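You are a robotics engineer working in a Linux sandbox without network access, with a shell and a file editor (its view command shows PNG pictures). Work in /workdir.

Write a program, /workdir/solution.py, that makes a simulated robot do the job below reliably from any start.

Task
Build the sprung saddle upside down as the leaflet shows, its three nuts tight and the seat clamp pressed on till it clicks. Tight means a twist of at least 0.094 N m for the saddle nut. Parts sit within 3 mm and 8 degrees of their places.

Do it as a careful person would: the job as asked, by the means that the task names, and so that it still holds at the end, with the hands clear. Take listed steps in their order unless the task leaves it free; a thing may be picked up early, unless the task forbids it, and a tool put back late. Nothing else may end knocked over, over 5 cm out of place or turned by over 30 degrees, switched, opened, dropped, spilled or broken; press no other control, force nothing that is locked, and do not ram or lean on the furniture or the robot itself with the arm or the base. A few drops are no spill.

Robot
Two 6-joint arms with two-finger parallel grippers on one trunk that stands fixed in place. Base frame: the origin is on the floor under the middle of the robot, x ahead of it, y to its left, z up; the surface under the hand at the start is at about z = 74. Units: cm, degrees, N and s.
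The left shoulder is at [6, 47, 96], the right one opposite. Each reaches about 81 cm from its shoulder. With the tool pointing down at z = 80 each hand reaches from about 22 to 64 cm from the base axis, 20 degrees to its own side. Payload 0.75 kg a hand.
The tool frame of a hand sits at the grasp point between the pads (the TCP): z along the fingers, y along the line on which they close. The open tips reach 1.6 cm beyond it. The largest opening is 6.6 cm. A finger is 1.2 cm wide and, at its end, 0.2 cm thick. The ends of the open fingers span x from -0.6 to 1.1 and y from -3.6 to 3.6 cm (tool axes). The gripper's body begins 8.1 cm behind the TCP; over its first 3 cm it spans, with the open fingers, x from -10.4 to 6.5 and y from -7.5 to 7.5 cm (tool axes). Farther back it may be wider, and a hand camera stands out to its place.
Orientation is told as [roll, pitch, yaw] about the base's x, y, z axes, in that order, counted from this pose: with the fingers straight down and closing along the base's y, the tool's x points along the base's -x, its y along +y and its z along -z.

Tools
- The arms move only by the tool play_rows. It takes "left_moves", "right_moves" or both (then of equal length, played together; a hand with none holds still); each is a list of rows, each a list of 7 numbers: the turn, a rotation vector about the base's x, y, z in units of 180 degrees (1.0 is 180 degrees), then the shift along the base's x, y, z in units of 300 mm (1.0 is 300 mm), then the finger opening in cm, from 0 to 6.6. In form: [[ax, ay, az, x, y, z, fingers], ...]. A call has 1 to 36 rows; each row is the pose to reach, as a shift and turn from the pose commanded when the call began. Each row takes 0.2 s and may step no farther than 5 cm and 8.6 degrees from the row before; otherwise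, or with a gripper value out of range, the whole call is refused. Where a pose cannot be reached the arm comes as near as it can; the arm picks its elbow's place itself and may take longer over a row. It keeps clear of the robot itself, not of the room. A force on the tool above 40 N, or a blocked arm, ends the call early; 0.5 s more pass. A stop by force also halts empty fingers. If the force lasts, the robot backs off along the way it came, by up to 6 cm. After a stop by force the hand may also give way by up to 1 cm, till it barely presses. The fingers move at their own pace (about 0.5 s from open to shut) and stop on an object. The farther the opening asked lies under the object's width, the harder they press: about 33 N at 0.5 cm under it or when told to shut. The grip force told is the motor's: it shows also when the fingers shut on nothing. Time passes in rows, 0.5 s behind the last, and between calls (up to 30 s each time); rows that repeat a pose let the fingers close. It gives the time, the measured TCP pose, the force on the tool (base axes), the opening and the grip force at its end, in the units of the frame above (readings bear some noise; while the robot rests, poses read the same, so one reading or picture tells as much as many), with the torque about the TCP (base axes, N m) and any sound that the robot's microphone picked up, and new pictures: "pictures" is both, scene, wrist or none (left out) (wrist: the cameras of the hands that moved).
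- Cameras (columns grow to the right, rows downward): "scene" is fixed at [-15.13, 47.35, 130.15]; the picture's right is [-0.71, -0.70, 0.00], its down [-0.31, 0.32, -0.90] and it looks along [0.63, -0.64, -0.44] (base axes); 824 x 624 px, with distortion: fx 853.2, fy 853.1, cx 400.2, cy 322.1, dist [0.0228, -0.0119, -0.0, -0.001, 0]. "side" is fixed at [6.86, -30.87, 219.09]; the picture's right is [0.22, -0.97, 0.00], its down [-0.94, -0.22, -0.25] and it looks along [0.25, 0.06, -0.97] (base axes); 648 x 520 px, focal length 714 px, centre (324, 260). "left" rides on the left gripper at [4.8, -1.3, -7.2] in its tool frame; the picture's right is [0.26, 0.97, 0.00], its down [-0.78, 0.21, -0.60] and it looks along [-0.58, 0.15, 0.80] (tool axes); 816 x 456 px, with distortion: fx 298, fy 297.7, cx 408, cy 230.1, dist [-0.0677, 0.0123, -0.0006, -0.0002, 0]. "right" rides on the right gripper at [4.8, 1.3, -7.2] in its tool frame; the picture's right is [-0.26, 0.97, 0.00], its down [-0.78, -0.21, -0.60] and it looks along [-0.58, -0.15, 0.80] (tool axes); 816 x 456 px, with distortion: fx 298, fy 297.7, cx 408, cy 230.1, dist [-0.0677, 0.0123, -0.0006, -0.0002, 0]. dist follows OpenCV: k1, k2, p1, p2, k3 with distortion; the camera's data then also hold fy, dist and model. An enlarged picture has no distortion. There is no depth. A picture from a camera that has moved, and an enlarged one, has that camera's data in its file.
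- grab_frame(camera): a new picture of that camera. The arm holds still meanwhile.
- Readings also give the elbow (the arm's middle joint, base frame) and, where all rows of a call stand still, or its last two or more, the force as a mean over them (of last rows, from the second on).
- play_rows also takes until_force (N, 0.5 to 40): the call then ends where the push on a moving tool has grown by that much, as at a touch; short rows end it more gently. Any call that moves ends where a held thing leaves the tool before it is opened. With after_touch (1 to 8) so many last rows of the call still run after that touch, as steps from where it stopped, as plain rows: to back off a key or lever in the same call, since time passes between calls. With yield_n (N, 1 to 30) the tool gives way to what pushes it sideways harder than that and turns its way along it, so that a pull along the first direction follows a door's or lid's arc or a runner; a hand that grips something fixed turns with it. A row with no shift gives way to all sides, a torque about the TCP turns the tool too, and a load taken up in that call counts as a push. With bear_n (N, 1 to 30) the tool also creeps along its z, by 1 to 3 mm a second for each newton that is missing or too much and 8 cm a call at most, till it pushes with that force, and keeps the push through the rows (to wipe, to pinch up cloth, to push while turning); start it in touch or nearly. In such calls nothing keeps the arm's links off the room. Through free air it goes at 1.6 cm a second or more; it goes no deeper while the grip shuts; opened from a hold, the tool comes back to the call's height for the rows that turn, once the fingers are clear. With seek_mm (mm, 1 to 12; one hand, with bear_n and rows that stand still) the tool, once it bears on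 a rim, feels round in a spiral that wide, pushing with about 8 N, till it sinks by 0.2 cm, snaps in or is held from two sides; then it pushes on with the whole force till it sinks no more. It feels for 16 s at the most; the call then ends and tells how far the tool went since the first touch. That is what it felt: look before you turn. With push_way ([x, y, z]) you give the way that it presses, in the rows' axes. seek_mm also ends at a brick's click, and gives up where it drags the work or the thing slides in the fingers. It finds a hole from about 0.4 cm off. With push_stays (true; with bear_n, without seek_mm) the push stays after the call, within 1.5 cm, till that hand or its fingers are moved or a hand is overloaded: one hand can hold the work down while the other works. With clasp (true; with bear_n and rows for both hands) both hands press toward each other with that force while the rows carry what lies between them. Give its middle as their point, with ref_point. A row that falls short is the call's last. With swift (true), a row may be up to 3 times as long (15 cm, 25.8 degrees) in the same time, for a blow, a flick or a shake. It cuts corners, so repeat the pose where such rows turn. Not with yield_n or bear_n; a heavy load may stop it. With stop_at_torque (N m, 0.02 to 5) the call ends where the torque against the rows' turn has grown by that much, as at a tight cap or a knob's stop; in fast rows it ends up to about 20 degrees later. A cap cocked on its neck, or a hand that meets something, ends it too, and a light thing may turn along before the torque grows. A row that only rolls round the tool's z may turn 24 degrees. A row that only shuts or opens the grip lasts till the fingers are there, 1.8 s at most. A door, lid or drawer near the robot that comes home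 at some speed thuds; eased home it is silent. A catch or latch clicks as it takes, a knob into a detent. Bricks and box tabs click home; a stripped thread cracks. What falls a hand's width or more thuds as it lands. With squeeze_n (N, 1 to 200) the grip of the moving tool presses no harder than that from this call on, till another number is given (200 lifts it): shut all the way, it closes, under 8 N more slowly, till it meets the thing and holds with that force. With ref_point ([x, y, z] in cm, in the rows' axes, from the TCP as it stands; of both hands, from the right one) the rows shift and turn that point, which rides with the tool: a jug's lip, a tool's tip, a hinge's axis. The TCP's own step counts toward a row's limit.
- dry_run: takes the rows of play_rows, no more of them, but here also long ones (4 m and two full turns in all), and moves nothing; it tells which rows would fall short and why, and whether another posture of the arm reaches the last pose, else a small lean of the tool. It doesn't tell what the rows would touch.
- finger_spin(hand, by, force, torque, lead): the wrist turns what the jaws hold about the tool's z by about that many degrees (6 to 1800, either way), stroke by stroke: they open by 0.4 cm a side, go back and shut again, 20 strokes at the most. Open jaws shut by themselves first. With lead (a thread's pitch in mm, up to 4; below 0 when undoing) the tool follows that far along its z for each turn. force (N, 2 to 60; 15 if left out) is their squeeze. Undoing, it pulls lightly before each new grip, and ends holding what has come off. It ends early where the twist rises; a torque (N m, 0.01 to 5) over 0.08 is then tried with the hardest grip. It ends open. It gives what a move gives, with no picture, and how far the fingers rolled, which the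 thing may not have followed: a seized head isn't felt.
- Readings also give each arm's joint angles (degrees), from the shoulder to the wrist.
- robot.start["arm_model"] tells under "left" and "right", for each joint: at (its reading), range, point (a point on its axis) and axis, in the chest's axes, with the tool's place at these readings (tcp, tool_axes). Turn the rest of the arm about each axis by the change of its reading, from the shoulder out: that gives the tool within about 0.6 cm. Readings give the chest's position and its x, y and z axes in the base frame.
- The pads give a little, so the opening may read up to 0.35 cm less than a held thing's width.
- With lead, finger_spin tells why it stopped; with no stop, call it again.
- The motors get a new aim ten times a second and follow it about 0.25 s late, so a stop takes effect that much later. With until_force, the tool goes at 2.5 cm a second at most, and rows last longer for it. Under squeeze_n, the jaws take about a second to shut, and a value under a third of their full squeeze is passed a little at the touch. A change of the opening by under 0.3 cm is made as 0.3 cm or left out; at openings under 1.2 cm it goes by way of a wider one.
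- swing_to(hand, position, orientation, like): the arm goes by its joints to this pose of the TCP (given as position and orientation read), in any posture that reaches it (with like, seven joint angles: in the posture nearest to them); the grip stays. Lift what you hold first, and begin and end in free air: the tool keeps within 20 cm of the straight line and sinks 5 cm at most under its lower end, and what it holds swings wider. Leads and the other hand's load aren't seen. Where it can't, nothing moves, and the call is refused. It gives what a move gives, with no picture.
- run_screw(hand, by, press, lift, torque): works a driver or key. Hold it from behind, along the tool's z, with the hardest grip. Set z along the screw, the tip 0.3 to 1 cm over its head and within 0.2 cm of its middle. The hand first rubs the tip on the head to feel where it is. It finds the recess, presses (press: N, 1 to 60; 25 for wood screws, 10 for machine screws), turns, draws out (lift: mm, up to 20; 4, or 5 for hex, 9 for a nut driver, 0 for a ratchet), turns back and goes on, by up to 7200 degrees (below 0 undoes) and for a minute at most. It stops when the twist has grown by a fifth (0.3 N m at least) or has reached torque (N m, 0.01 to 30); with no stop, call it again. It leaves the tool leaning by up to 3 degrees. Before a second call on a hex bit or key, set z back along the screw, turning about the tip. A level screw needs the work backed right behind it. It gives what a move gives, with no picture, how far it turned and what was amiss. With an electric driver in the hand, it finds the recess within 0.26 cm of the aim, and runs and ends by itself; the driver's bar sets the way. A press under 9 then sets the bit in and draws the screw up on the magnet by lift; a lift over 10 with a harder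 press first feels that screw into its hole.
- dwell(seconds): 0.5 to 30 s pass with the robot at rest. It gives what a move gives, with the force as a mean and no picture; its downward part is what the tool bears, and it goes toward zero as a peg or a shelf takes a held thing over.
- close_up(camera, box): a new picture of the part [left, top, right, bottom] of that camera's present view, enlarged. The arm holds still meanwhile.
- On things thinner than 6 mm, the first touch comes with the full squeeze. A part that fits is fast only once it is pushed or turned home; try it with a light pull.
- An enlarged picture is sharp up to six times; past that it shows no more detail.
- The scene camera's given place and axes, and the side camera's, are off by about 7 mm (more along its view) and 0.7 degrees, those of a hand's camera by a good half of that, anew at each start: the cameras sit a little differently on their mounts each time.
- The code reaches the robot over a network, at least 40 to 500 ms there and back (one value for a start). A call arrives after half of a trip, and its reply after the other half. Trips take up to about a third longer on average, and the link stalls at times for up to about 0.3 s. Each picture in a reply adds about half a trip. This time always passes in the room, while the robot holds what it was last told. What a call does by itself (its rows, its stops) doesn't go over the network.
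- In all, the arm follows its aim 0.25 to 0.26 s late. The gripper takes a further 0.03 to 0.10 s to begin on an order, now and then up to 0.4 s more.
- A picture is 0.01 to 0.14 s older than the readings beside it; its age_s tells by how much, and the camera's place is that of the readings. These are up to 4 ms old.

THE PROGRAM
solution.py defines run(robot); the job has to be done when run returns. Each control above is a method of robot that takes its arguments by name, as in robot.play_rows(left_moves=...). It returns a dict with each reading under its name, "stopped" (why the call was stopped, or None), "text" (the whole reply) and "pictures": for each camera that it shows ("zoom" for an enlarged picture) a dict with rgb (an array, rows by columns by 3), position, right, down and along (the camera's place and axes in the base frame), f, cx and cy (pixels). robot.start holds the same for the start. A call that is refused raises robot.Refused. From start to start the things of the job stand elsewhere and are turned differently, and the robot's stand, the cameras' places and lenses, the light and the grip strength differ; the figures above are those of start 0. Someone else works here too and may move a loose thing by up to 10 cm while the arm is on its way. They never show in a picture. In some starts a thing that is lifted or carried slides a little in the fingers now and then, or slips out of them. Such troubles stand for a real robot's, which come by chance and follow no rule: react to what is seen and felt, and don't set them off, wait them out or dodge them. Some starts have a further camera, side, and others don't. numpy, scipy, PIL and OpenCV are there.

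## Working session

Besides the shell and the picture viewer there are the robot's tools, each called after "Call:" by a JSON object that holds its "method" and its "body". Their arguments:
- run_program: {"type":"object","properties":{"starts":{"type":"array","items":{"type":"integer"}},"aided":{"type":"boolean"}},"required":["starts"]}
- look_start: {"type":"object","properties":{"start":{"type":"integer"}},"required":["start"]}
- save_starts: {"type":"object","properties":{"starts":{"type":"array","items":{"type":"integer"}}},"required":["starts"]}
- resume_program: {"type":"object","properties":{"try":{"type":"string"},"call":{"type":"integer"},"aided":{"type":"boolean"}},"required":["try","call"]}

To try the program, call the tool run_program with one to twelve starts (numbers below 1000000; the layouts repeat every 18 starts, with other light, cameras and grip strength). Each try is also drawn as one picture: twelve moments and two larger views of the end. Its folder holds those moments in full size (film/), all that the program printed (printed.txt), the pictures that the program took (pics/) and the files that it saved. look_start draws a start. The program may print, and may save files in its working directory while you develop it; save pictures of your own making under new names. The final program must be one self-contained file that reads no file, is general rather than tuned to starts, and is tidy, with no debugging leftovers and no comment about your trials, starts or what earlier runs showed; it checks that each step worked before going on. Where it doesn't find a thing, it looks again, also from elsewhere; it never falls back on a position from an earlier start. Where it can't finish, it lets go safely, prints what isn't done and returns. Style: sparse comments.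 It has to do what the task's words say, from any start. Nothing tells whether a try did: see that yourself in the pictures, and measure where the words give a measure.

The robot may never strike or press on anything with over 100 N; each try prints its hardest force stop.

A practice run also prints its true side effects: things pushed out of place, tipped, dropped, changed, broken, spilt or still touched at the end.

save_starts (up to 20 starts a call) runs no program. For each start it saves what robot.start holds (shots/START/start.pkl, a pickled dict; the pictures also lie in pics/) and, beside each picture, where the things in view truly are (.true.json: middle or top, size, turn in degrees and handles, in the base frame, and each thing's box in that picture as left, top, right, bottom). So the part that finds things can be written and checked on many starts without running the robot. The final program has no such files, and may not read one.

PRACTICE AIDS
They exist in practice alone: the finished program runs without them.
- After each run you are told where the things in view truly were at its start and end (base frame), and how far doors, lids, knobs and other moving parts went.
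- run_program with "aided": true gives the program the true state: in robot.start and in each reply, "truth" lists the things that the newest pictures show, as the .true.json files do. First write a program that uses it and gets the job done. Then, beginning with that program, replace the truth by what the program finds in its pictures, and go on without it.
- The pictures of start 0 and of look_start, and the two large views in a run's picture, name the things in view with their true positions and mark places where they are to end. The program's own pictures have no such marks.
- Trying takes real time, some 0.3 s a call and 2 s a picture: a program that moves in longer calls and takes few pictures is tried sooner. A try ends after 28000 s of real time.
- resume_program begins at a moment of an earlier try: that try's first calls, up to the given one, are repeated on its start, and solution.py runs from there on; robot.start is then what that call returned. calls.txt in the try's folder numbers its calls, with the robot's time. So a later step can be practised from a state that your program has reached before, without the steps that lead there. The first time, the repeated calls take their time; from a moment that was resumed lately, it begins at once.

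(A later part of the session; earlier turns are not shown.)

```bash
cd /workdir; cat > /tmp/a.py <<'E'
import pickle, json, glob
s=pickle.load(open('shots/0/start.pkl','rb'))
for k,v in s.items():
    if k=='pictures':
        for c,p in v.items(): print(c,{a:(b.shape if hasattr(b,'shape') and b.ndim>1 else b) for a,b in p.items()})
    else: print(k,v)
for i in range(18):
    T={}
    for f in glob.glob(f'shots/{i}/pics/*.true.json'):
        for t in json.load(open(f))['things']:
            T[(t['name'],tuple(t['centre']))]=t
    s=pickle.load(open(f'shots/{i}/start.pkl','rb'))
    print('---',i,s['left_position'],s['right_position'],s['chest position'] if 'chest position' in s else '', list(s['pictures']))
    for k in sorted(T): 
        t=T[k]; print('  ',t['name'],t['centre'],t['size'],t['yaw'],t['tilt'],t['foot_top_z'],{a:b for a,b in t.items() if a not in('name','centre','size','yaw','tilt','foot_top_z','box')})
E
python3 /tmp/a.py
```

```text
stopped None
text t: 0.0
left_position: [33.04, 12.7, 103.7]
left_orientation: [0.5, 0.4, 0.0]
left_ft_force: [0.3, 0.7, 0.0]
left_wrist_torque: [0.02, 0.01, 0.01]
left_opening: 6.6
left_finger_force: 0.0
left_joint angles: [51.7, 15.9, 0.0, 73.2, 0.0, 91.6, 51.7]
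left_elbow: [14.61, 36.0, 123.19]
right_position: [31.15, -16.82, 106.54]
right_orientation: [-0.6, 0.3, 0.1]
right_ft_force: [0.3, -0.4, -0.8]
right_wrist_torque: [0.04, 0.01, 0.0]
right_opening: 6.6
right_finger_force: 0.0
right_joint angles: [50.2, 7.0, 0.0, 80.3, -0.1, 93.4, 50.1]
right_elbow: [12.09, -39.59, 125.09]
chest position: [0.0, -0.0, 96.02]
chest axes: [[1.0, 0.0004, 0.0], [-0.0004, 1.0, 0.0], [0.0, 0.0, 1.0]]
t 0.0
left_position [33.04, 12.7, 103.7]
left_orientation [0.5, 0.4, 0.0]
left_ft_force [0.3, 0.7, 0.0]
left_wrist_torque [0.02, 0.01, 0.01]
left_opening 6.6
left_finger_force 0.0
left_joint angles [51.7, 15.9, 0.0, 73.2, 0.0, 91.6, 51.7]
left_elbow [14.61, 36.0, 123.19]
right_position [31.15, -16.82, 106.54]
right_orientation [-0.6, 0.3, 0.1]
right_ft_force [0.3, -0.4, -0.8]
right_wrist_torque [0.04, 0.01, 0.0]
right_opening 6.6
right_finger_force 0.0
right_joint angles [50.2, 7.0, 0.0, 80.3, -0.1, 93.4, 50.1]
right_elbow [12.09, -39.59, 125.09]
chest position [0.0, -0.0, 96.02]
chest axes [[1.0, 0.0004, 0.0], [-0.0004, 1.0, 0.0], [0.0, 0.0, 1.0]]
scene {'position': array([-15.13,  47.35, 130.15]), 'right': array([-0.7124, -0.7018,  0.    ]), 'down': array([-0.3122,  0.3169, -0.8956]), 'along': array([ 0.6285, -0.638 , -0.4448]), 'f': 853.2, 'cx': 400.2, 'cy': 322.1, 'fy': 853.1, 'dist': array([ 0.0228, -0.0119, -0.    , -0.001 ,  0.    ]), 'model': 'radial', 'age_s': 0.102, 'rgb': (624, 824, 3)}
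right {'position': array([ 26.33, -15.53, 113.76]), 'right': array([ 0.2541,  0.9671, -0.0133]), 'down': array([ 0.7793, -0.1965,  0.5951]), 'along': array([ 0.5729, -0.1616, -0.8036]), 'f': 298.0, 'cx': 408.0, 'cy': 230.1, 'fy': 297.7, 'dist': array([-0.0677,  0.0123, -0.0006, -0.0002,  0.    ]), 'model': 'radial', 'age_s': 0.103, 'rgb': (456, 816, 3)}
left {'position': array([ 28.32,  11.38, 110.99]), 'right': array([-0.2562,  0.9666,  0.0088]), 'down': array([0.7802, 0.2014, 0.5922]), 'along': array([ 0.5706,  0.1586, -0.8057]), 'f': 298.0, 'cx': 408.0, 'cy': 230.1, 'fy': 297.7, 'dist': array([-0.0677,  0.0123, -0.0006, -0.0002,  0.    ]), 'model': 'radial', 'age_s': 0.076, 'rgb': (456, 816, 3)}
side {'position': array([  6.86, -30.87, 219.09]), 'right': array([ 0.2231, -0.9748,  0.    ]), 'down': array([-0.9427, -0.2158, -0.2544]), 'along': array([ 0.248 ,  0.0568, -0.9671]), 'f': 714.3, 'cx': 324.0, 'cy': 260.0, 'age_s': 0.095, 'rgb': (520, 648, 3)}
arm_model {'left': {'at': [51.73, 15.93, 0.0, 73.22, 0.05, 91.57, 51.66], 'range': [[-175.0, 175.0], [-104.0, 70.0], [0.0, 0.0], [2.0, 178.0], [-175.0, 175.0], [-105.0, 126.0], [-175.0, 175.0]], 'point': [[6.0, 47.0, -4.8], [6.0, 47.0, 0.0], [6.0, 47.0, 0.0], [14.65, 36.04, 27.21], [27.04, 20.34, 27.51], [33.23, 12.49, 27.66], [33.14, 12.59, 17.18]], 'axis': [[0.0, 0.0, -1.0], [0.785, 0.6194, 0.0], [0.0, 0.0, 0.0], [0.785, 0.6194, 0.0], [-0.6194, 0.785, -0.0148], [0.7851, 0.6194, -0.0009], [0.0085, -0.0093, 0.9999]], 'slides': [False, False, False, False, False, False, False], 'tcp': [33.07, 12.68, 7.69], 'tool_axes': [[-1.0, 0.0003, 0.0077], [0.0004, 1.0, 0.0093], [-0.0077, 0.0093, -0.9999]]}, 'right': {'at': [50.23, 6.98, 0.0, 80.25, -0.11, 93.44, 50.11], 'range': [[-175.0, 175.0], [-104.0, 70.0], [0.0, 0.0], [2.0, 178.0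], [-175.0, 175.0], [-105.0, 126.0], [-175.0, 175.0]], 'point': [[6.0, -47.0, -4.81], [6.0, -47.0, 0.0], [6.0, -47.0, 0.0], [12.11, -39.65, 29.05], [24.89, -24.3, 30.02], [31.28, -16.62, 30.5], [31.22, -16.73, 20.03]], 'axis': [[0.0, 0.0, 1.0], [-0.7687, 0.6397, 0.0], [0.0, 0.0, 0.0], [-0.7687, 0.6397, 0.0], [0.6389, 0.7678, 0.0482], [-0.7686, 0.6397, -0.0019], [-0.0061, -0.0103, -0.9999]], 'slides': [False, False, False, False, False, False, False], 'tcp': [31.17, -16.83, 10.53], 'tool_axes': [[-1.0, -0.0012, 0.0053], [-0.0013, 0.9999, -0.0103], [-0.0053, -0.0103, -0.9999]]}}
--- 0 [33.04, 12.7, 103.7] [31.15, -16.82, 106.54] [0.0, -0.0, 96.02] ['scene', 'right', 'left', 'side']
   coil spring [37.9, 12.9, 76.5] [3.6, 3.6, 5.0] 81.0 0 [74.0, 79.0] {}
   coil spring [53.6, -2.2, 77.4] [3.6, 3.6, 5.0] -112.0 0 [74.9, 79.9] {}
   nose spacer [29.6, 1.1, 76.4] [2.0, 2.0, 3.0] 64.0 0 [74.9, 77.9] {}
   rail frame [43.1, -55.3, 75.2] [14.0, 18.4, 3.8] -15.0 7 [71.9, 78.4] {}
   saddle board [44.5, -22.0, 76.4] [65.0, 30.0, 4.9] -90.0 0 [74.0, 78.9] {}
   saddle nut [34.0, -4.0, 76.0] [1.3, 1.5, 0.6] -90.0 0 [75.7, 76.3] {}
   saddle nut [34.0, 1.5, 76.0] [1.3, 1.5, 0.6] -90.0 0 [75.7, 76.3] {}
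   saddle nut [34.0, 7.0, 76.0] [1.3, 1.5, 0.6] -90.0 0 [75.7, 76.3] {}
   saddle top [44.1, -21.0, 80.5] [19.9, 24.9, 11.2] -90.0 0 [74.9, 86.1] {}
   saddle washer [41.0, 1.5, 75.8] [2.0, 2.0, 0.2] -90.0 0 [75.7, 75.9] {}
   saddle washer [41.0, 7.0, 75.8] [2.0, 2.0, 0.2] -90.0 0 [75.7, 75.9] {}
   seat clamp [38.4, -37.5, 76.3] [7.0, 2.9, 3.5] 100.0 90 [74.9, 77.8] {}
   spring cushion [46.1, -0.2, 75.3] [4.0, 4.0, 0.8] 178.0 0 [74.9, 75.7] {}
   spring cushion [56.8, 17.6, 74.4] [4.0, 4.0, 0.8] 20.0 0 [74.0, 74.8] {}
--- 1 [28.3, 6.41, 104.42] [35.07, -22.74, 107.57] [-0.0, 0.02, 95.99] ['scene', 'right', 'left', 'side']
   coil spring [46.6, 0.6, 77.4] [3.6, 3.6, 5.0] 21.0 0 [74.9, 79.9] {}
   coil spring [60.2, 12.3, 75.7] [3.6, 3.6, 5.0] 89.0 90 [73.7, 77.8] {}
   nose spacer [37.5, -28.9, 76.4] [2.0, 2.0, 3.0] 139.0 0 [74.9, 77.9] {}
   rail frame [39.5, -46.4, 75.3] [14.0, 18.4, 3.8] 128.0 12 [71.0, 79.5] {}
   saddle board [39.5, -17.0, 76.4] [65.0, 30.0, 4.9] -90.0 0 [74.0, 78.9] {}
   saddle leaflet [68.8, -13.9, 87.3] [42.0, 19.3, 26.5] -92.0 0 [74.0, 100.5] {}
   saddle nut [29.0, 1.0, 76.0] [1.3, 1.5, 0.6] -90.0 0 [75.7, 76.3] {}
   saddle nut [29.0, 6.5, 76.0] [1.3, 1.5, 0.6] -90.0 0 [75.7, 76.3] {}
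   saddle nut [29.0, 12.0, 76.0] [1.3, 1.5, 0.6] -90.0 0 [75.7, 76.3] {}
   saddle top [39.1, -16.0, 80.5] [19.9, 24.9, 11.2] -90.0 0 [74.9, 86.1] {}
   saddle washer [36.0, 6.5, 75.8] [2.0, 2.0, 0.2] -90.0 0 [75.7, 75.9] {}
   saddle washer [36.0, 12.0, 75.8] [2.0, 2.0, 0.2] -90.0 0 [75.7, 75.9] {}
   seat clamp [29.5, -29.5, 76.6] [7.0, 2.9, 3.5] -90.0 0 [74.9, 78.4] {}
   spring cushion [27.0, 22.2, 74.4] [4.0, 4.0, 0.8] -61.0 0 [74.0, 74.8] {}
   spring cushion [36.6, -0.3, 75.3] [4.0, 4.0, 0.8] -68.0 0 [74.9, 75.7] {}
--- 2 [30.21, 18.52, 109.32] [34.96, -5.04, 97.3] [0.01, 0.01, 96.0] ['scene', 'right', 'left', 'side']
   coil spring [49.3, 19.4, 77.4] [3.6, 3.6, 5.0] 103.0 0 [74.9, 79.9] {}
   coil spring [55.7, 8.7, 77.4] [3.6, 3.6, 5.0] -90.0 0 [74.9, 79.9] {}
   nose spacer [30.7, 7.3, 76.4] [2.0, 2.0, 3.0] 20.0 0 [74.9, 77.9] {}
   rail frame [49.3, -40.6, 74.9] [14.0, 18.4, 3.8] 10.0 7 [72.0, 77.9] {}
   saddle board [44.5, -12.0, 76.4] [65.0, 30.0, 4.9] -90.0 0 [74.0, 78.9] {}
   saddle leaflet [73.8, -12.4, 87.3] [42.0, 19.3, 26.5] -96.0 0 [74.0, 100.5] {}
   saddle nut [34.0, 6.0, 76.0] [1.3, 1.5, 0.6] -90.0 0 [75.7, 76.3] {}
   saddle nut [34.0, 11.5, 76.0] [1.3, 1.5, 0.6] -90.0 0 [75.7, 76.3] {}
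   saddle nut [34.0, 17.0, 76.0] [1.3, 1.5, 0.6] -90.0 0 [75.7, 76.3] {}
   saddle top [44.1, -11.0, 80.5] [19.9, 24.9, 11.2] -90.0 0 [74.9, 86.1] {}
   saddle washer [41.0, 11.5, 75.8] [2.0, 2.0, 0.2] -90.0 0 [75.7, 75.9] {}
   saddle washer [41.0, 17.0, 75.8] [2.0, 2.0, 0.2] -90.0 0 [75.7, 75.9] {}
   seat clamp [30.6, -29.1, 76.4] [7.0, 2.9, 3.5] -51.0 73 [74.5, 78.3] {}
   spring cushion [47.8, 25.6, 74.4] [4.0, 4.0, 0.8] -10.0 0 [74.0, 74.8] {}
   spring cushion [48.6, 6.9, 75.3] [4.0, 4.0, 0.8] 32.0 0 [74.9, 75.7] {}
--- 3 [32.3, 35.82, 105.57] [35.32, 0.03, 97.28] [-0.01, -0.01, 95.98] ['scene', 'right', 'left', 'side']
   coil spring [55.3, 33.3, 76.5] [3.6, 3.6, 5.0] -68.0 0 [74.0, 79.0] {}
   coil spring [56.1, 8.9, 77.4] [3.6, 3.6, 5.0] 86.0 0 [74.9, 79.9] {}
   nose spacer [27.5, 19.1, 75.0] [2.0, 2.0, 3.0] -90.0 90 [73.8, 76.2] {}
   rail frame [41.2, -35.9, 75.4] [14.0, 18.4, 3.8] -118.0 13 [71.0, 79.7] {}
   saddle board [44.5, -7.0, 76.4] [65.0, 30.0, 4.9] -90.0 0 [74.0, 78.9] {}
   saddle leaflet [74.3, 0.4, 87.3] [42.0, 19.3, 26.5] -98.0 0 [74.0, 100.5] {}
   saddle nut [34.0, 11.0, 76.0] [1.3, 1.5, 0.6] -90.0 0 [75.7, 76.3] {}
   saddle nut [34.0, 16.5, 76.0] [1.3, 1.5, 0.6] -90.0 0 [75.7, 76.3] {}
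   saddle nut [34.0, 22.0, 76.0] [1.3, 1.5, 0.6] -90.0 0 [75.7, 76.3] {}
   saddle top [44.1, -6.0, 80.5] [19.9, 24.9, 11.2] -90.0 0 [74.9, 86.1] {}
   saddle washer [41.0, 16.5, 75.8] [2.0, 2.0, 0.2] -90.0 0 [75.7, 75.9] {}
   saddle washer [41.0, 22.0, 75.8] [2.0, 2.0, 0.2] -90.0 0 [75.7, 75.9] {}
   seat clamp [32.1, -20.6, 76.3] [7.0, 2.9, 3.5] 29.0 90 [74.9, 77.8] {}
   spring cushion [39.7, 32.3, 74.4] [4.0, 4.0, 0.8] 131.0 0 [74.0, 74.8] {}
   spring cushion [50.4, 11.5, 75.3] [4.0, 4.0, 0.8] 103.0 0 [74.9, 75.7] {}
--- 4 [32.89, 13.2, 105.56] [31.9, -15.33, 104.32] [-0.0, -0.01, 95.98] ['scene', 'right', 'left', 'side']
   coil spring [32.0, 23.9, 76.5] [3.6, 3.6, 5.0] -108.0 0 [74.0, 79.0] {}
   coil spring [50.7, 5.2, 77.4] [3.6, 3.6, 5.0] 113.0 0 [74.9, 79.9] {}
   nose spacer [22.6, 6.4, 75.0] [2.0, 2.0, 3.0] 93.0 90 [73.6, 76.4] {}
   rail frame [39.4, -49.5, 75.3] [14.0, 18.4, 3.8] -93.0 13 [71.0, 79.7] {}
   saddle board [39.5, -17.0, 76.4] [65.0, 30.0, 4.9] -90.0 0 [74.0, 78.9] {}
   saddle leaflet [69.2, -11.3, 87.3] [42.0, 19.3, 26.5] -95.0 0 [74.0, 100.5] {}
   saddle nut [29.0, 1.0, 76.0] [1.3, 1.5, 0.6] -90.0 0 [75.7, 76.3] {}
   saddle nut [29.0, 6.5, 76.0] [1.3, 1.5, 0.6] -90.0 0 [75.7, 76.3] {}
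   saddle nut [29.0, 12.0, 76.0] [1.3, 1.5, 0.6] -90.0 0 [75.7, 76.3] {}
   saddle top [39.1, -16.0, 80.5] [19.9, 24.9, 11.2] -90.0 0 [74.9, 86.1] {}
   saddle washer [36.0, 6.5, 75.8] [2.0, 2.0, 0.2] -90.0 0 [75.7, 75.9] {}
   saddle washer [36.0, 12.0, 75.8] [2.0, 2.0, 0.2] -90.0 0 [75.7, 75.9] {}
   seat clamp [29.8, -34.9, 76.3] [7.0, 2.9, 3.5] -144.0 90 [74.9, 77.8] {}
   spring cushion [40.4, -1.8, 75.3] [4.0, 4.0, 0.8] -21.0 0 [74.9, 75.7] {}
   spring cushion [52.5, 14.2, 75.3] [4.0, 4.0, 0.8] 118.0 0 [74.9, 75.7] {}
--- 5 [32.7, 13.58, 105.24] [41.44, -24.44, 102.16] [-0.01, 0.01, 95.99] ['scene', 'right', 'left', 'side']
   coil spring [55.2, -6.5, 77.4] [3.6, 3.6, 5.0] -71.0 0 [74.9, 79.9] {}
   coil spring [58.4, 15.5, 75.7] [3.6, 3.6, 5.0] 1.0 90 [73.3, 78.2] {}
   nose spacer [28.0, -4.4, 75.0] [2.0, 2.0, 3.0] -88.0 90 [73.8, 76.2] {}
   rail frame [45.0, -56.3, 74.9] [14.0, 18.4, 3.8] -11.0 7 [72.0, 77.9] {}
   saddle board [44.5, -22.0, 76.4] [65.0, 30.0, 4.9] -90.0 0 [74.0, 78.9] {}
   saddle leaflet [74.3, -13.2, 87.3] [42.0, 19.3, 26.5] -85.0 0 [74.0, 100.5] {}
   saddle nut [34.0, -4.0, 76.0] [1.3, 1.5, 0.6] -90.0 0 [75.7, 76.3] {}
   saddle nut [34.0, 1.5, 76.0] [1.3, 1.5, 0.6] -90.0 0 [75.7, 76.3] {}
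   saddle nut [34.0, 7.0, 76.0] [1.3, 1.5, 0.6] -90.0 0 [75.7, 76.3] {}
   saddle top [44.1, -21.0, 80.5] [19.9, 24.9, 11.2] -90.0 0 [74.9, 86.1] {}
   saddle washer [41.0, 1.5, 75.8] [2.0, 2.0, 0.2] -90.0 0 [75.7, 75.9] {}
   saddle washer [41.0, 7.0, 75.8] [2.0, 2.0, 0.2] -90.0 0 [75.7, 75.9] {}
   seat clamp [30.6, -37.6, 76.4] [7.0, 2.9, 3.5] -134.0 73 [74.5, 78.3] {}
   spring cushion [43.7, -7.4, 75.3] [4.0, 4.0, 0.8] 169.0 0 [74.9, 75.7] {}
   spring cushion [45.5, 14.3, 74.4] [4.0, 4.0, 0.8] 61.0 0 [74.0, 74.8] {}
--- 6 [31.89, 15.39, 102.44] [32.39, -14.33, 101.17] [-0.02, -0.0, 95.99] ['scene', 'right', 'left', 'side']
   coil spring [50.7, 3.7, 77.4] [3.6, 3.6, 5.0] -90.0 0 [74.9, 79.9] {}
   coil spring [51.9, 19.8, 75.8] [3.6, 3.6, 5.0] 4.0 90 [73.3, 78.3] {}
   nose spacer [37.3, -2.6, 76.4] [2.0, 2.0, 3.0] -113.0 0 [74.9, 77.9] {}
   rail frame [42.8, -45.8, 75.0] [14.0, 18.4, 3.8] 178.0 13 [71.1, 79.0] {}
   saddle board [39.5, -17.0, 76.4] [65.0, 30.0, 4.9] -90.0 0 [74.0, 78.9] {}
   saddle leaflet [67.2, -15.5, 87.3] [42.0, 19.3, 26.5] -91.0 0 [74.0, 100.5] {}
   saddle nut [29.0, 1.0, 76.0] [1.3, 1.5, 0.6] -90.0 0 [75.7, 76.3] {}
   saddle nut [29.0, 6.5, 76.0] [1.3, 1.5, 0.6] -90.0 0 [75.7, 76.3] {}
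   saddle nut [29.0, 12.0, 76.0] [1.3, 1.5, 0.6] -90.0 0 [75.7, 76.3] {}
   saddle top [39.1, -16.0, 80.5] [19.9, 24.9, 11.2] -90.0 0 [74.9, 86.1] {}
   saddle washer [36.0, 6.5, 75.8] [2.0, 2.0, 0.2] -90.0 0 [75.7, 75.9] {}
   saddle washer [36.0, 12.0, 75.8] [2.0, 2.0, 0.2] -90.0 0 [75.7, 75.9] {}
   seat clamp [29.5, -29.5, 76.6] [7.0, 2.9, 3.5] -90.0 0 [74.9, 78.4] {}
   spring cushion [38.7, 22.7, 74.4] [4.0, 4.0, 0.8] 96.0 0 [74.0, 74.8] {}
   spring cushion [45.7, -2.0, 75.3] [4.0, 4.0, 0.8] 177.0 0 [74.9, 75.7] {}
--- 7 [32.86, 13.23, 104.12] [32.57, -13.93, 104.95] [0.01, 0.02, 95.99] ['scene', 'right', 'left', 'side']
   coil spring [42.2, 22.9, 76.5] [3.6, 3.6, 5.0] 77.0 0 [74.0, 79.0] {}
   coil spring [54.4, 9.9, 77.4] [3.6, 3.6, 5.0] 61.0 0 [74.9, 79.9] {}
   nose spacer [41.9, -23.7, 76.4] [2.0, 2.0, 3.0] -104.0 0 [74.9, 77.9] {}
   rail frame [46.7, -44.0, 74.9] [14.0, 18.4, 3.8] -8.0 7 [72.0, 77.9] {}
   saddle board [44.5, -12.0, 76.4] [65.0, 30.0, 4.9] -90.0 0 [74.0, 78.9] {}
   saddle nut [34.0, 6.0, 76.0] [1.3, 1.5, 0.6] -90.0 0 [75.7, 76.3] {}
   saddle nut [34.0, 11.5, 76.0] [1.3, 1.5, 0.6] -90.0 0 [75.7, 76.3] {}
   saddle nut [34.0, 17.0, 76.0] [1.3, 1.5, 0.6] -90.0 0 [75.7, 76.3] {}
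   saddle top [44.1, -11.0, 80.5] [19.9, 24.9, 11.2] -90.0 0 [74.9, 86.1] {}
   saddle washer [41.0, 11.5, 75.8] [2.0, 2.0, 0.2] -90.0 0 [75.7, 75.9] {}
   saddle washer [41.0, 17.0, 75.8] [2.0, 2.0, 0.2] -90.0 0 [75.7, 75.9] {}
   seat clamp [32.6, -30.8, 76.3] [7.0, 2.9, 3.5] -69.0 90 [74.9, 77.8] {}
   spring cushion [44.7, 6.3, 75.3] [4.0, 4.0, 0.8] 95.0 0 [74.9, 75.7] {}
   spring cushion [58.4, 25.2, 74.4] [4.0, 4.0, 0.8] -173.0 0 [74.0, 74.8] {}
--- 8 [32.77, 13.49, 100.69] [33.24, -12.09, 104.93] [0.0, -0.0, 95.99] ['scene', 'right', 'left', 'side']
   coil spring [39.6, 19.8, 76.5] [3.6, 3.6, 5.0] 135.0 0 [74.0, 79.0] {}
   coil spring [59.9, -0.6, 77.4] [3.6, 3.6, 5.0] 104.0 0 [74.9, 79.9] {}
   nose spacer [31.7, -17.7, 75.0] [2.0, 2.0, 3.0] -89.0 90 [73.8, 76.2] {}
   rail frame [43.8, -44.5, 75.4] [14.0, 18.4, 3.8] -70.0 10 [72.0, 78.9] {}
   saddle board [49.5, -17.0, 76.4] [65.0, 30.0, 4.9] -90.0 0 [74.0, 78.9] {}
   saddle nut [39.0, 1.0, 76.0] [1.3, 1.5, 0.6] -90.0 0 [75.7, 76.3] {}
   saddle nut [39.0, 6.5, 76.0] [1.3, 1.5, 0.6] -90.0 0 [75.7, 76.3] {}
   saddle nut [39.0, 12.0, 76.0] [1.3, 1.5, 0.6] -90.0 0 [75.7, 76.3] {}
   saddle top [49.1, -16.0, 80.5] [19.9, 24.9, 11.2] -90.0 0 [74.9, 86.1] {}
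   saddle washer [46.0, 6.5, 75.8] [2.0, 2.0, 0.2] -90.0 0 [75.7, 75.9] {}
   saddle washer [46.0, 12.0, 75.8] [2.0, 2.0, 0.2] -90.0 0 [75.7, 75.9] {}
   seat clamp [39.5, -29.5, 76.6] [7.0, 2.9, 3.5] -90.0 0 [74.9, 78.4] {}
   spring cushion [52.6, 15.1, 75.3] [4.0, 4.0, 0.8] 12.0 0 [74.9, 75.7] {}
   spring cushion [54.2, 1.5, 75.3] [4.0, 4.0, 0.8] 0.0 0 [74.9, 75.7] {}
--- 9 [36.01, 21.25, 106.22] [32.5, -14.11, 105.66] [-0.02, -0.0, 96.01] ['scene', 'right', 'left', 'side']
   coil spring [41.4, 21.1, 75.7] [3.6, 3.6, 5.0] -179.0 90 [73.3, 78.2] {}
   coil spring [53.6, 3.3, 77.4] [3.6, 3.6, 5.0] -15.0 0 [74.9, 79.9] {}
   nose spacer [43.2, -1.7, 76.4] [2.0, 2.0, 3.0] -117.0 0 [74.9, 77.9] {}
   rail frame [44.1, -44.9, 75.1] [14.0, 18.4, 3.8] -170.0 13 [71.1, 79.0] {}
   saddle board [44.5, -17.0, 76.4] [65.0, 30.0, 4.9] -90.0 0 [74.0, 78.9] {}
   saddle nut [34.0, 1.0, 76.0] [1.3, 1.5, 0.6] -90.0 0 [75.7, 76.3] {}
   saddle nut [34.0, 6.5, 76.0] [1.3, 1.5, 0.6] -90.0 0 [75.7, 76.3] {}
   saddle nut [34.0, 12.0, 76.0] [1.3, 1.5, 0.6] -90.0 0 [75.7, 76.3] {}
   saddle top [44.1, -16.0, 80.5] [19.9, 24.9, 11.2] -90.0 0 [74.9, 86.1] {}
   saddle washer [41.0, 6.5, 75.8] [2.0, 2.0, 0.2] -90.0 0 [75.7, 75.9] {}
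   saddle washer [41.0, 12.0, 75.8] [2.0, 2.0, 0.2] -90.0 0 [75.7, 75.9] {}
   seat clamp [32.2, -36.2, 76.3] [7.0, 2.9, 3.5] 98.0 90 [74.9, 77.8] {}
   spring cushion [54.8, 9.5, 75.3] [4.0, 4.0, 0.8] 161.0 0 [74.9, 75.7] {}
   spring cushion [57.0, 17.6, 74.4] [4.0, 4.0, 0.8] -76.0 0 [74.0, 74.8] {}
--- 10 [32.86, 13.14, 102.95] [38.31, -16.8, 97.44] [-0.01, 0.01, 96.0] ['scene', 'right', 'left', 'side']
   coil spring [38.2, 23.6, 76.5] [3.6, 3.6, 5.0] 162.0 0 [74.0, 79.0] {}
   coil spring [51.0, 1.1, 77.4] [3.6, 3.6, 5.0] 136.0 0 [74.9, 79.9] {}
   nose spacer [26.4, -3.6, 76.4] [2.0, 2.0, 3.0] -107.0 0 [74.9, 77.9] {}
   rail frame [43.3, -49.6, 74.9] [14.0, 18.4, 3.8] -8.0 7 [72.0, 77.9] {}
   saddle board [39.5, -17.0, 76.4] [65.0, 30.0, 4.9] -90.0 0 [74.0, 78.9] {}
   saddle leaflet [66.8, -5.6, 87.3] [42.0, 19.3, 26.5] -91.0 0 [74.0, 100.5] {}
   saddle nut [29.0, 1.0, 76.0] [1.3, 1.5, 0.6] -90.0 0 [75.7, 76.3] {}
   saddle nut [29.0, 6.5, 76.0] [1.3, 1.5, 0.6] -90.0 0 [75.7, 76.3] {}
   saddle nut [29.0, 12.0, 76.0] [1.3, 1.5, 0.6] -90.0 0 [75.7, 76.3] {}
   saddle top [39.1, -16.0, 80.5] [19.9, 24.9, 11.2] -90.0 0 [74.9, 86.1] {}
   saddle washer [36.0, 6.5, 75.8] [2.0, 2.0, 0.2] -90.0 0 [75.7, 75.9] {}
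   saddle washer [36.0, 12.0, 75.8] [2.0, 2.0, 0.2] -90.0 0 [75.7, 75.9] {}
   seat clamp [30.3, -38.4, 76.3] [7.0, 2.9, 3.5] -115.0 90 [74.9, 77.8] {}
   spring cushion [43.7, -1.4, 75.3] [4.0, 4.0, 0.8] 26.0 0 [74.9, 75.7] {}
   spring cushion [45.9, 12.7, 75.3] [4.0, 4.0, 0.8] -52.0 0 [74.9, 75.7] {}
--- 11 [27.55, 9.25, 107.26] [32.7, -13.59, 101.7] [0.0, 0.0, 96.01] ['scene', 'right', 'left', 'side']
   coil spring [58.2, 22.9, 76.5] [3.6, 3.6, 5.0] 77.0 0 [74.0, 79.0] {}
   coil spring [59.7, 10.2, 77.4] [3.6, 3.6, 5.0] 31.0 0 [74.9, 79.9] {}
   nose spacer [32.4, -16.8, 75.0] [2.0, 2.0, 3.0] 90.0 90 [73.8, 76.2] {}
   rail frame [47.6, -44.1, 75.2] [14.0, 18.4, 3.8] -7.0 7 [71.9, 78.5] {}
   saddle board [49.5, -12.0, 76.4] [65.0, 30.0, 4.9] -90.0 0 [74.0, 78.9] {}
   saddle nut [39.0, 6.0, 76.0] [1.3, 1.5, 0.6] -90.0 0 [75.7, 76.3] {}
   saddle nut [39.0, 11.5, 76.0] [1.3, 1.5, 0.6] -90.0 0 [75.7, 76.3] {}
   saddle nut [39.0, 17.0, 76.0] [1.3, 1.5, 0.6] -90.0 0 [75.7, 76.3] {}
   saddle top [49.1, -11.0, 80.5] [19.9, 24.9, 11.2] -90.0 0 [74.9, 86.1] {}
   saddle washer [46.0, 11.5, 75.8] [2.0, 2.0, 0.2] -90.0 0 [75.7, 75.9] {}
   saddle washer [46.0, 17.0, 75.8] [2.0, 2.0, 0.2] -90.0 0 [75.7, 75.9] {}
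   seat clamp [39.5, -24.5, 76.6] [7.0, 2.9, 3.5] -90.0 0 [74.9, 78.4] {}
   spring cushion [52.2, 3.9, 75.3] [4.0, 4.0, 0.8] 2.0 0 [74.9, 75.7] {}
   spring cushion [53.0, 16.5, 75.3] [4.0, 4.0, 0.8] -90.0 0 [74.9, 75.7] {}
--- 12 [33.11, 12.59, 99.71] [30.73, -17.6, 109.61] [0.01, 0.0, 96.0] ['scene', 'right', 'left', 'side']
   coil spring [38.2, 15.5, 76.5] [3.6, 3.6, 5.0] -168.0 0 [74.0, 79.0] {}
   coil spring [55.1, 0.4, 77.4] [3.6, 3.6, 5.0] 83.0 0 [74.9, 79.9] {}
   nose spacer [31.8, -7.2, 76.4] [2.0, 2.0, 3.0] 12.0 0 [74.9, 77.9] {}
   rail frame [49.1, -51.5, 75.4] [14.0, 18.4, 3.8] -87.0 10 [71.8, 79.0] {}
   saddle board [44.5, -22.0, 76.4] [65.0, 30.0, 4.9] -90.0 0 [74.0, 78.9] {}
   saddle nut [34.0, -4.0, 76.0] [1.3, 1.5, 0.6] -90.0 0 [75.7, 76.3] {}
   saddle nut [34.0, 1.5, 76.0] [1.3, 1.5, 0.6] -90.0 0 [75.7, 76.3] {}
   saddle nut [34.0, 7.0, 76.0] [1.3, 1.5, 0.6] -90.0 0 [75.7, 76.3] {}
   saddle top [44.1, -21.0, 80.5] [19.9, 24.9, 11.2] -90.0 0 [74.9, 86.1] {}
   saddle washer [41.0, 1.5, 75.8] [2.0, 2.0, 0.2] -90.0 0 [75.7, 75.9] {}
   saddle washer [41.0, 7.0, 75.8] [2.0, 2.0, 0.2] -90.0 0 [75.7, 75.9] {}
   seat clamp [31.3, -40.2, 76.3] [7.0, 2.9, 3.5] 112.0 90 [74.9, 77.8] {}
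   spring cushion [42.6, -7.3, 75.3] [4.0, 4.0, 0.8] -17.0 0 [74.9, 75.7] {}
   spring cushion [47.9, 17.8, 74.4] [4.0, 4.0, 0.8] 123.0 0 [74.0, 74.8] {}
--- 13 [29.12, 20.24, 110.24] [34.01, -9.76, 100.95] [0.0, 0.01, 96.0] ['scene', 'right', 'left', 'side']
   coil spring [47.9, 16.2, 77.4] [3.6, 3.6, 5.0] 7.0 0 [74.9, 79.9] {}
   coil spring [57.4, 4.4, 77.4] [3.6, 3.6, 5.0] -79.0 0 [74.9, 79.9] {}
   nose spacer [41.0, 6.0, 76.4] [2.0, 2.0, 3.0] -90.0 0 [74.9, 77.9] {}
   rail frame [46.9, -38.7, 75.8] [14.0, 18.4, 3.8] 85.0 10 [71.9, 79.7] {}
   saddle board [44.5, -12.0, 76.4] [65.0, 30.0, 4.9] -90.0 0 [74.0, 78.9] {}
   saddle leaflet [73.4, -9.4, 87.3] [42.0, 19.3, 26.5] -86.0 0 [74.0, 100.5] {}
   saddle nut [34.0, 6.0, 76.0] [1.3, 1.5, 0.6] -90.0 0 [75.7, 76.3] {}
   saddle nut [34.0, 11.5, 76.0] [1.3, 1.5, 0.6] -90.0 0 [75.7, 76.3] {}
   saddle nut [34.0, 17.0, 76.0] [1.3, 1.5, 0.6] -90.0 0 [75.7, 76.3] {}
   saddle top [44.1, -11.0, 80.5] [19.9, 24.9, 11.2] -90.0 0 [74.9, 86.1] {}
   saddle washer [41.0, 11.5, 75.8] [2.0, 2.0, 0.2] -90.0 0 [75.7, 75.9] {}
   saddle washer [41.0, 17.0, 75.8] [2.0, 2.0, 0.2] -90.0 0 [75.7, 75.9] {}
   seat clamp [34.5, -24.5, 76.6] [7.0, 2.9, 3.5] -90.0 0 [74.9, 78.4] {}
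   spring cushion [40.2, 26.7, 74.4] [4.0, 4.0, 0.8] -171.0 0 [74.0, 74.8] {}
   spring cushion [48.0, 8.7, 75.3] [4.0, 4.0, 0.8] -90.0 0 [74.9, 75.7] {}
--- 14 [31.85, 15.53, 102.96] [34.36, -8.59, 99.38] [-0.0, 0.0, 96.01] ['scene', 'right', 'left', 'side']
   coil spring [35.0, 27.7, 76.5] [3.6, 3.6, 5.0] -85.0 0 [74.0, 79.0] {}
   coil spring [55.7, 8.7, 77.4] [3.6, 3.6, 5.0] -90.0 0 [74.9, 79.9] {}
   nose spacer [27.0, 1.7, 75.0] [2.0, 2.0, 3.0] 89.0 90 [73.6, 76.4] {}
   rail frame [44.0, -42.6, 75.6] [14.0, 18.4, 3.8] 74.0 11 [71.6, 79.6] {}
   saddle board [44.5, -12.0, 76.4] [65.0, 30.0, 4.9] -90.0 0 [74.0, 78.9] {}
   saddle leaflet [71.5, -10.5, 87.3] [42.0, 19.3, 26.5] -90.0 0 [74.0, 100.5] {}
   saddle nut [34.0, 6.0, 76.0] [1.3, 1.5, 0.6] -90.0 0 [75.7, 76.3] {}
   saddle nut [34.0, 11.5, 76.0] [1.3, 1.5, 0.6] -90.0 0 [75.7, 76.3] {}
   saddle nut [34.0, 17.0, 76.0] [1.3, 1.5, 0.6] -90.0 0 [75.7, 76.3] {}
   saddle top [44.1, -11.0, 80.5] [19.9, 24.9, 11.2] -90.0 0 [74.9, 86.1] {}
   saddle washer [41.0, 11.5, 75.8] [2.0, 2.0, 0.2] -90.0 0 [75.7, 75.9] {}
   saddle washer [41.0, 17.0, 75.8] [2.0, 2.0, 0.2] -90.0 0 [75.7, 75.9] {}
   seat clamp [34.5, -24.5, 76.6] [7.0, 2.9, 3.5] -90.0 0 [74.9, 78.4] {}
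   spring cushion [45.4, 10.8, 75.3] [4.0, 4.0, 0.8] 2.0 0 [74.9, 75.7] {}
   spring cushion [59.9, 19.2, 75.2] [4.0, 4.0, 0.8] -94.0 24 [73.9, 76.4] {}
--- 15 [31.02, 17.06, 109.09] [27.28, -9.91, 106.54] [0.01, 0.0, 95.99] ['scene', 'right', 'left', 'side']
   coil spring [47.5, 24.8, 76.5] [3.6, 3.6, 5.0] -156.0 0 [74.0, 79.0] {}
   coil spring [50.2, -0.1, 77.4] [3.6, 3.6, 5.0] -166.0 0 [74.9, 79.9] {}
   nose spacer [32.3, 1.0, 76.4] [2.0, 2.0, 3.0] -113.0 0 [74.9, 77.9] {}
   rail frame [43.4, -50.8, 74.9] [14.0, 18.4, 3.8] -12.0 7 [72.0, 77.9] {}
   saddle board [39.5, -17.0, 76.4] [65.0, 30.0, 4.9] -90.0 0 [74.0, 78.9] {}
   saddle nut [29.0, 1.0, 76.0] [1.3, 1.5, 0.6] -90.0 0 [75.7, 76.3] {}
   saddle nut [29.0, 6.5, 76.0] [1.3, 1.5, 0.6] -90.0 0 [75.7, 76.3] {}
   saddle nut [29.0, 12.0, 76.0] [1.3, 1.5, 0.6] -90.0 0 [75.7, 76.3] {}
   saddle top [39.1, -16.0, 80.5] [19.9, 24.9, 11.2] -90.0 0 [74.9, 86.1] {}
   saddle washer [36.0, 6.5, 75.8] [2.0, 2.0, 0.2] -90.0 0 [75.7, 75.9] {}
   saddle washer [36.0, 12.0, 75.8] [2.0, 2.0, 0.2] -90.0 0 [75.7, 75.9] {}
   seat clamp [29.5, -29.5, 76.6] [7.0, 2.9, 3.5] -90.0 0 [74.9, 78.4] {}
   spring cushion [41.7, 3.7, 75.3] [4.0, 4.0, 0.8] 1.0 0 [74.9, 75.7] {}
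   spring cushion [51.2, 13.4, 75.3] [4.0, 4.0, 0.8] 70.0 0 [74.9, 75.7] {}
--- 16 [32.66, 13.75, 100.82] [35.66, -21.93, 104.98] [-0.01, -0.0, 96.0] ['scene', 'right', 'left', 'side']
   coil spring [47.7, -6.5, 77.4] [3.6, 3.6, 5.0] -177.0 0 [74.9, 79.9] {}
   coil spring [54.3, 14.9, 76.5] [3.6, 3.6, 5.0] -76.0 0 [74.0, 79.0] {}
   nose spacer [43.4, -7.6, 76.4] [2.0, 2.0, 3.0] 84.0 0 [74.9, 77.9] {}
   rail frame [44.8, -55.3, 74.9] [14.0, 18.4, 3.8] -12.0 7 [72.0, 77.9] {}
   saddle board [39.5, -22.0, 76.4] [65.0, 30.0, 4.9] -90.0 0 [74.0, 78.9] {}
   saddle leaflet [66.5, -15.8, 87.3] [42.0, 19.3, 26.5] -90.0 0 [74.0, 100.5] {}
   saddle nut [29.0, -4.0, 76.0] [1.3, 1.5, 0.6] -90.0 0 [75.7, 76.3] {}
   saddle nut [29.0, 1.5, 76.0] [1.3, 1.5, 0.6] -90.0 0 [75.7, 76.3] {}
   saddle nut [29.0, 7.0, 76.0] [1.3, 1.5, 0.6] -90.0 0 [75.7, 76.3] {}
   saddle top [39.1, -21.0, 80.5] [19.9, 24.9, 11.2] -90.0 0 [74.9, 86.1] {}
   saddle washer [36.0, 1.5, 75.8] [2.0, 2.0, 0.2] -90.0 0 [75.7, 75.9] {}
   saddle washer [36.0, 7.0, 75.8] [2.0, 2.0, 0.2] -90.0 0 [75.7, 75.9] {}
   seat clamp [44.2, -37.7, 76.3] [7.0, 2.9, 3.5] -91.0 90 [74.9, 77.8] {}
   spring cushion [42.8, 4.3, 75.3] [4.0, 4.0, 0.8] -21.0 0 [74.9, 75.7] {}
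   spring cushion [50.0, 6.8, 75.3] [4.0, 4.0, 0.8] 156.0 0 [74.9, 75.7] {}
--- 17 [30.26, 18.39, 107.37] [34.34, -8.43, 97.48] [-0.01, -0.02, 96.0] ['scene', 'right', 'left', 'side']
   coil spring [32.4, 25.0, 76.5] [3.6, 3.6, 5.0] 29.0 0 [74.0, 79.0] {}
   coil spring [58.0, 3.4, 77.4] [3.6, 3.6, 5.0] 141.0 0 [74.9, 79.9] {}
   nose spacer [27.4, 13.7, 75.0] [2.0, 2.0, 3.0] 85.0 90 [73.6, 76.4] {}
   rail frame [39.4, -40.7, 75.4] [14.0, 18.4, 3.8] -64.0 10 [72.0, 78.9] {}
   saddle board [44.5, -12.0, 76.4] [65.0, 30.0, 4.9] -90.0 0 [74.0, 78.9] {}
   saddle leaflet [74.3, -12.0, 87.3] [42.0, 19.3, 26.5] -88.0 0 [74.0, 100.5] {}
   saddle nut [34.0, 6.0, 76.0] [1.3, 1.5, 0.6] -90.0 0 [75.7, 76.3] {}
   saddle nut [34.0, 11.5, 76.0] [1.3, 1.5, 0.6] -90.0 0 [75.7, 76.3] {}
   saddle nut [34.0, 17.0, 76.0] [1.3, 1.5, 0.6] -90.0 0 [75.7, 76.3] {}
   saddle top [44.1, -11.0, 80.5] [19.9, 24.9, 11.2] -90.0 0 [74.9, 86.1] {}
   saddle washer [41.0, 11.5, 75.8] [2.0, 2.0, 0.2] -90.0 0 [75.7, 75.9] {}
   saddle washer [41.0, 17.0, 75.8] [2.0, 2.0, 0.2] -90.0 0 [75.7, 75.9] {}
   seat clamp [34.5, -24.5, 76.6] [7.0, 2.9, 3.5] -90.0 0 [74.9, 78.4] {}
   spring cushion [46.3, 6.3, 75.3] [4.0, 4.0, 0.8] -25.0 0 [74.9, 75.7] {}
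   spring cushion [58.2, 16.6, 75.3] [4.0, 4.0, 0.8] -90.0 0 [74.9, 75.7] {}
```

```bash
cd /workdir; cat > solution.py <<'E'
import numpy as np, pickle, cv2
def sv(name,p):
    cv2.imwrite(name+'.png', p['rgb'][:,:,::-1])
def run(robot):
    r=robot.close_up(camera='side', box=[195,5,435,165]); sv('leaf_all', r['pictures']['zoom']); print(r['text']); print({k:v for k,v in r['pictures']['zoom'].items() if k!='rgb'}, r['pictures']['zoom']['rgb'].shape)
    for i,b in enumerate([[200,25,315,118],[310,30,425,123],[205,85,315,165],[310,90,425,165]]):
        r=robot.close_up(camera='side', box=b); sv(f'leaf_{i}', r['pictures']['zoom'])
    r=robot.close_up(camera='scene', box=[330,270,550,450]); sv('sad', r['pictures']['zoom'])
    r=robot.close_up(camera='scene', box=[520,270,680,390]); sv('rail', r['pictures']['zoom'])
    r=robot.close_up(camera='scene', box=[220,380,440,590]); sv('small', r['pictures']['zoom'])
    r=robot.close_up(camera='right', box=[340,260,660,456]); sv('leafr', r['pictures']['zoom'])
    print(r.keys())
E

```

```text
(no output)
```

Call:
{"method": "run_program", "body": {"starts": [0]}}

```text
start 0: the program ran to its end; ended at 4 s after 9 calls; force stops 0; side effects: none; picture: runs/002_start0/film.png
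truly, at the start (base frame, cm): spring cushion middle [56.8, 17.6, 74.4], turned 20.0 degrees; coil spring middle [37.9, 12.9, 76.5], turned 81.0 degrees; saddle washer middle [41.0, 7.0, 75.8], turned -90.0 degrees; spring cushion middle [46.1, -0.2, 75.3], turned 178.0 degrees; coil spring middle [53.6, -2.2, 77.4], turned -112.0 degrees; saddle washer middle [41.0, 1.5, 75.8], turned -90.0 degrees; nose spacer middle [29.6, 1.1, 76.4], turned 64.0 degrees; rail frame middle [43.1, -55.3, 75.2], turned -15.0 degrees; saddle nut middle [34.0, 7.0, 76.0], turned -90.0 degrees; saddle nut middle [34.0, 1.5, 76.0], turned -90.0 degrees; saddle nut middle [34.0, -4.0, 76.0], turned -90.0 degrees; seat clamp middle [38.4, -37.5, 76.3], turned 100.0 degrees; saddle top middle [44.1, -21.0, 80.5], turned -90.0 degrees; saddle board middle [44.5, -22.0, 76.4], turned -90.0 degrees
truly, at the end (base frame, cm): spring cushion middle [56.8, 17.6, 74.4], turned 20.0 degrees; coil spring middle [37.9, 12.9, 76.5], turned 81.0 degrees; saddle washer middle [41.0, 7.0, 75.8], turned -90.0 degrees; spring cushion middle [46.1, -0.2, 75.3], turned 178.0 degrees; coil spring middle [53.6, -2.2, 77.4], turned -112.0 degrees; saddle washer middle [41.0, 1.5, 75.8], turned -90.0 degrees; nose spacer middle [29.6, 1.1, 76.4], turned 64.0 degrees; rail frame middle [43.1, -55.3, 75.2], turned -15.0 degrees; saddle nut middle [34.0, 7.0, 76.0], turned -90.0 degrees; saddle nut middle [34.0, 1.5, 76.0], turned -90.0 degrees; saddle nut middle [34.0, -4.0, 76.0], turned -90.0 degrees; seat clamp middle [38.4, -37.5, 76.3], turned 100.0 degrees; saddle top middle [44.1, -21.0, 80.5], turned -90.0 degrees; saddle board middle [44.5, -22.0, 76.4], turned -90.0 degrees
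2.70 times; it has an f, cx and cy of its own
{'position': array([  6.86, -30.87, 219.09]), 'right': array([ 0.2231, -0.9748,  0.    ]), 'down': array([-0.9427, -0.2158, -0.2544]), 'along': array([ 0.248 ,  0.0568, -0.9671]), 'f': 1928.7, 'cx': 348.3, 'cy': 702.0, 'age_s': 0.081} (520, 648, 3)
dict_keys(['stopped', 'text', '2.11 times; it has an f, cx and cy of its own', 'pictures'])
```

```bash
cd /workdir; ls -R runs | head -60; cat runs/002_start0/calls.txt
```

```text
runs:
002_start0

runs/002_start0:
calls.txt
film
film.png
leaf_0.png
leaf_1.png
leaf_2.png
leaf_3.png
leaf_all.png
leafr.png
pics
printed.txt
rail.png
sad.png
small.png
solution.py

runs/002_start0/film:
00_0s.png
01_0s.png
02_0s.png
03_0s.png
04_0s.png
05_0s.png
06_4s.png
07_4s.png
08_4s.png
09_4s.png
10_4s.png
11_4s.png

runs/002_start0/pics:
000_left.json
000_left.png
000_right.json
000_right.png
000_scene.json
000_scene.png
000_side.json
000_side.png
001_zoom.json
001_zoom.png
002_zoom.json
002_zoom.png
003_zoom.json
003_zoom.png
004_zoom.json
004_zoom.png
005_zoom.json
005_zoom.png
006_zoom.json
006_zoom.png
007_zoom.json
007_zoom.png
008_zoom.json
008_zoom.png
009_zoom.json
1 0.2 s close_up
2 0.7 s close_up
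3 1.2 s close_up
4 1.7 s close_up
5 2.2 s close_up
6 2.7 s close_up
7 3.2 s close_up
8 3.7 s close_up
9 4.2 s close_up
```

View /workdir/runs/002_start0/film.png

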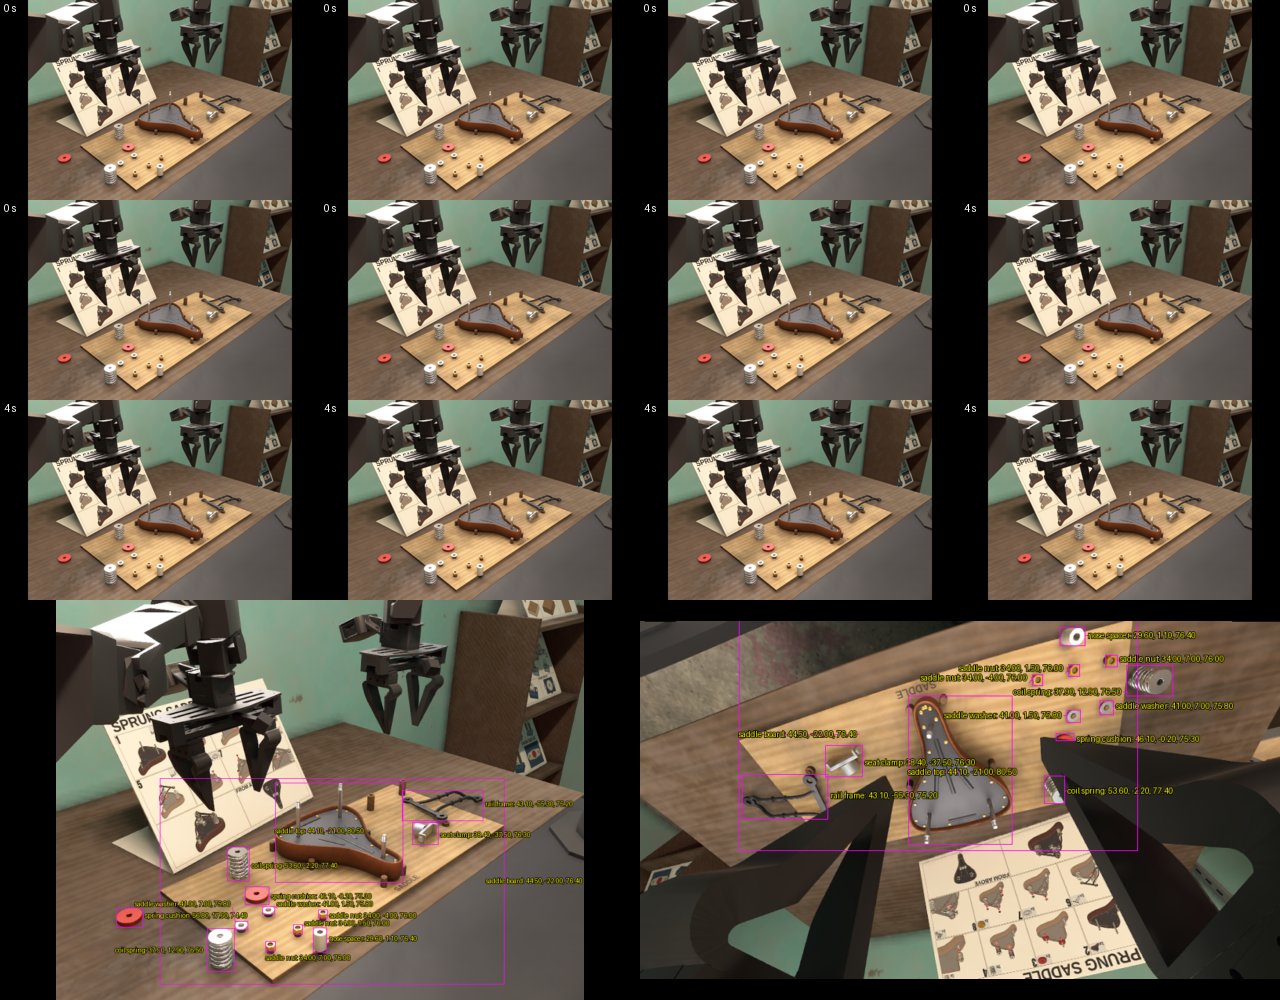

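```bash
cd /workdir/runs/002_start0; python3 -c "
import cv2,numpy as np
a=[cv2.imread(f'leaf_{i}.png') for i in range(4)]
cv2.imwrite('/tmp/l.png',np.vstack([np.hstack(a[:2]),np.hstack(a[2:])]))
a=[cv2.imread(f'{i}.png') for i in ['sad','rail','small']]
print([x.shape for x in a])
cv2.imwrite('/tmp/m.png',np.hstack(a[:2]))
"
```

```text
[(626, 824, 3), (626, 824, 3), (626, 824, 3)]
```

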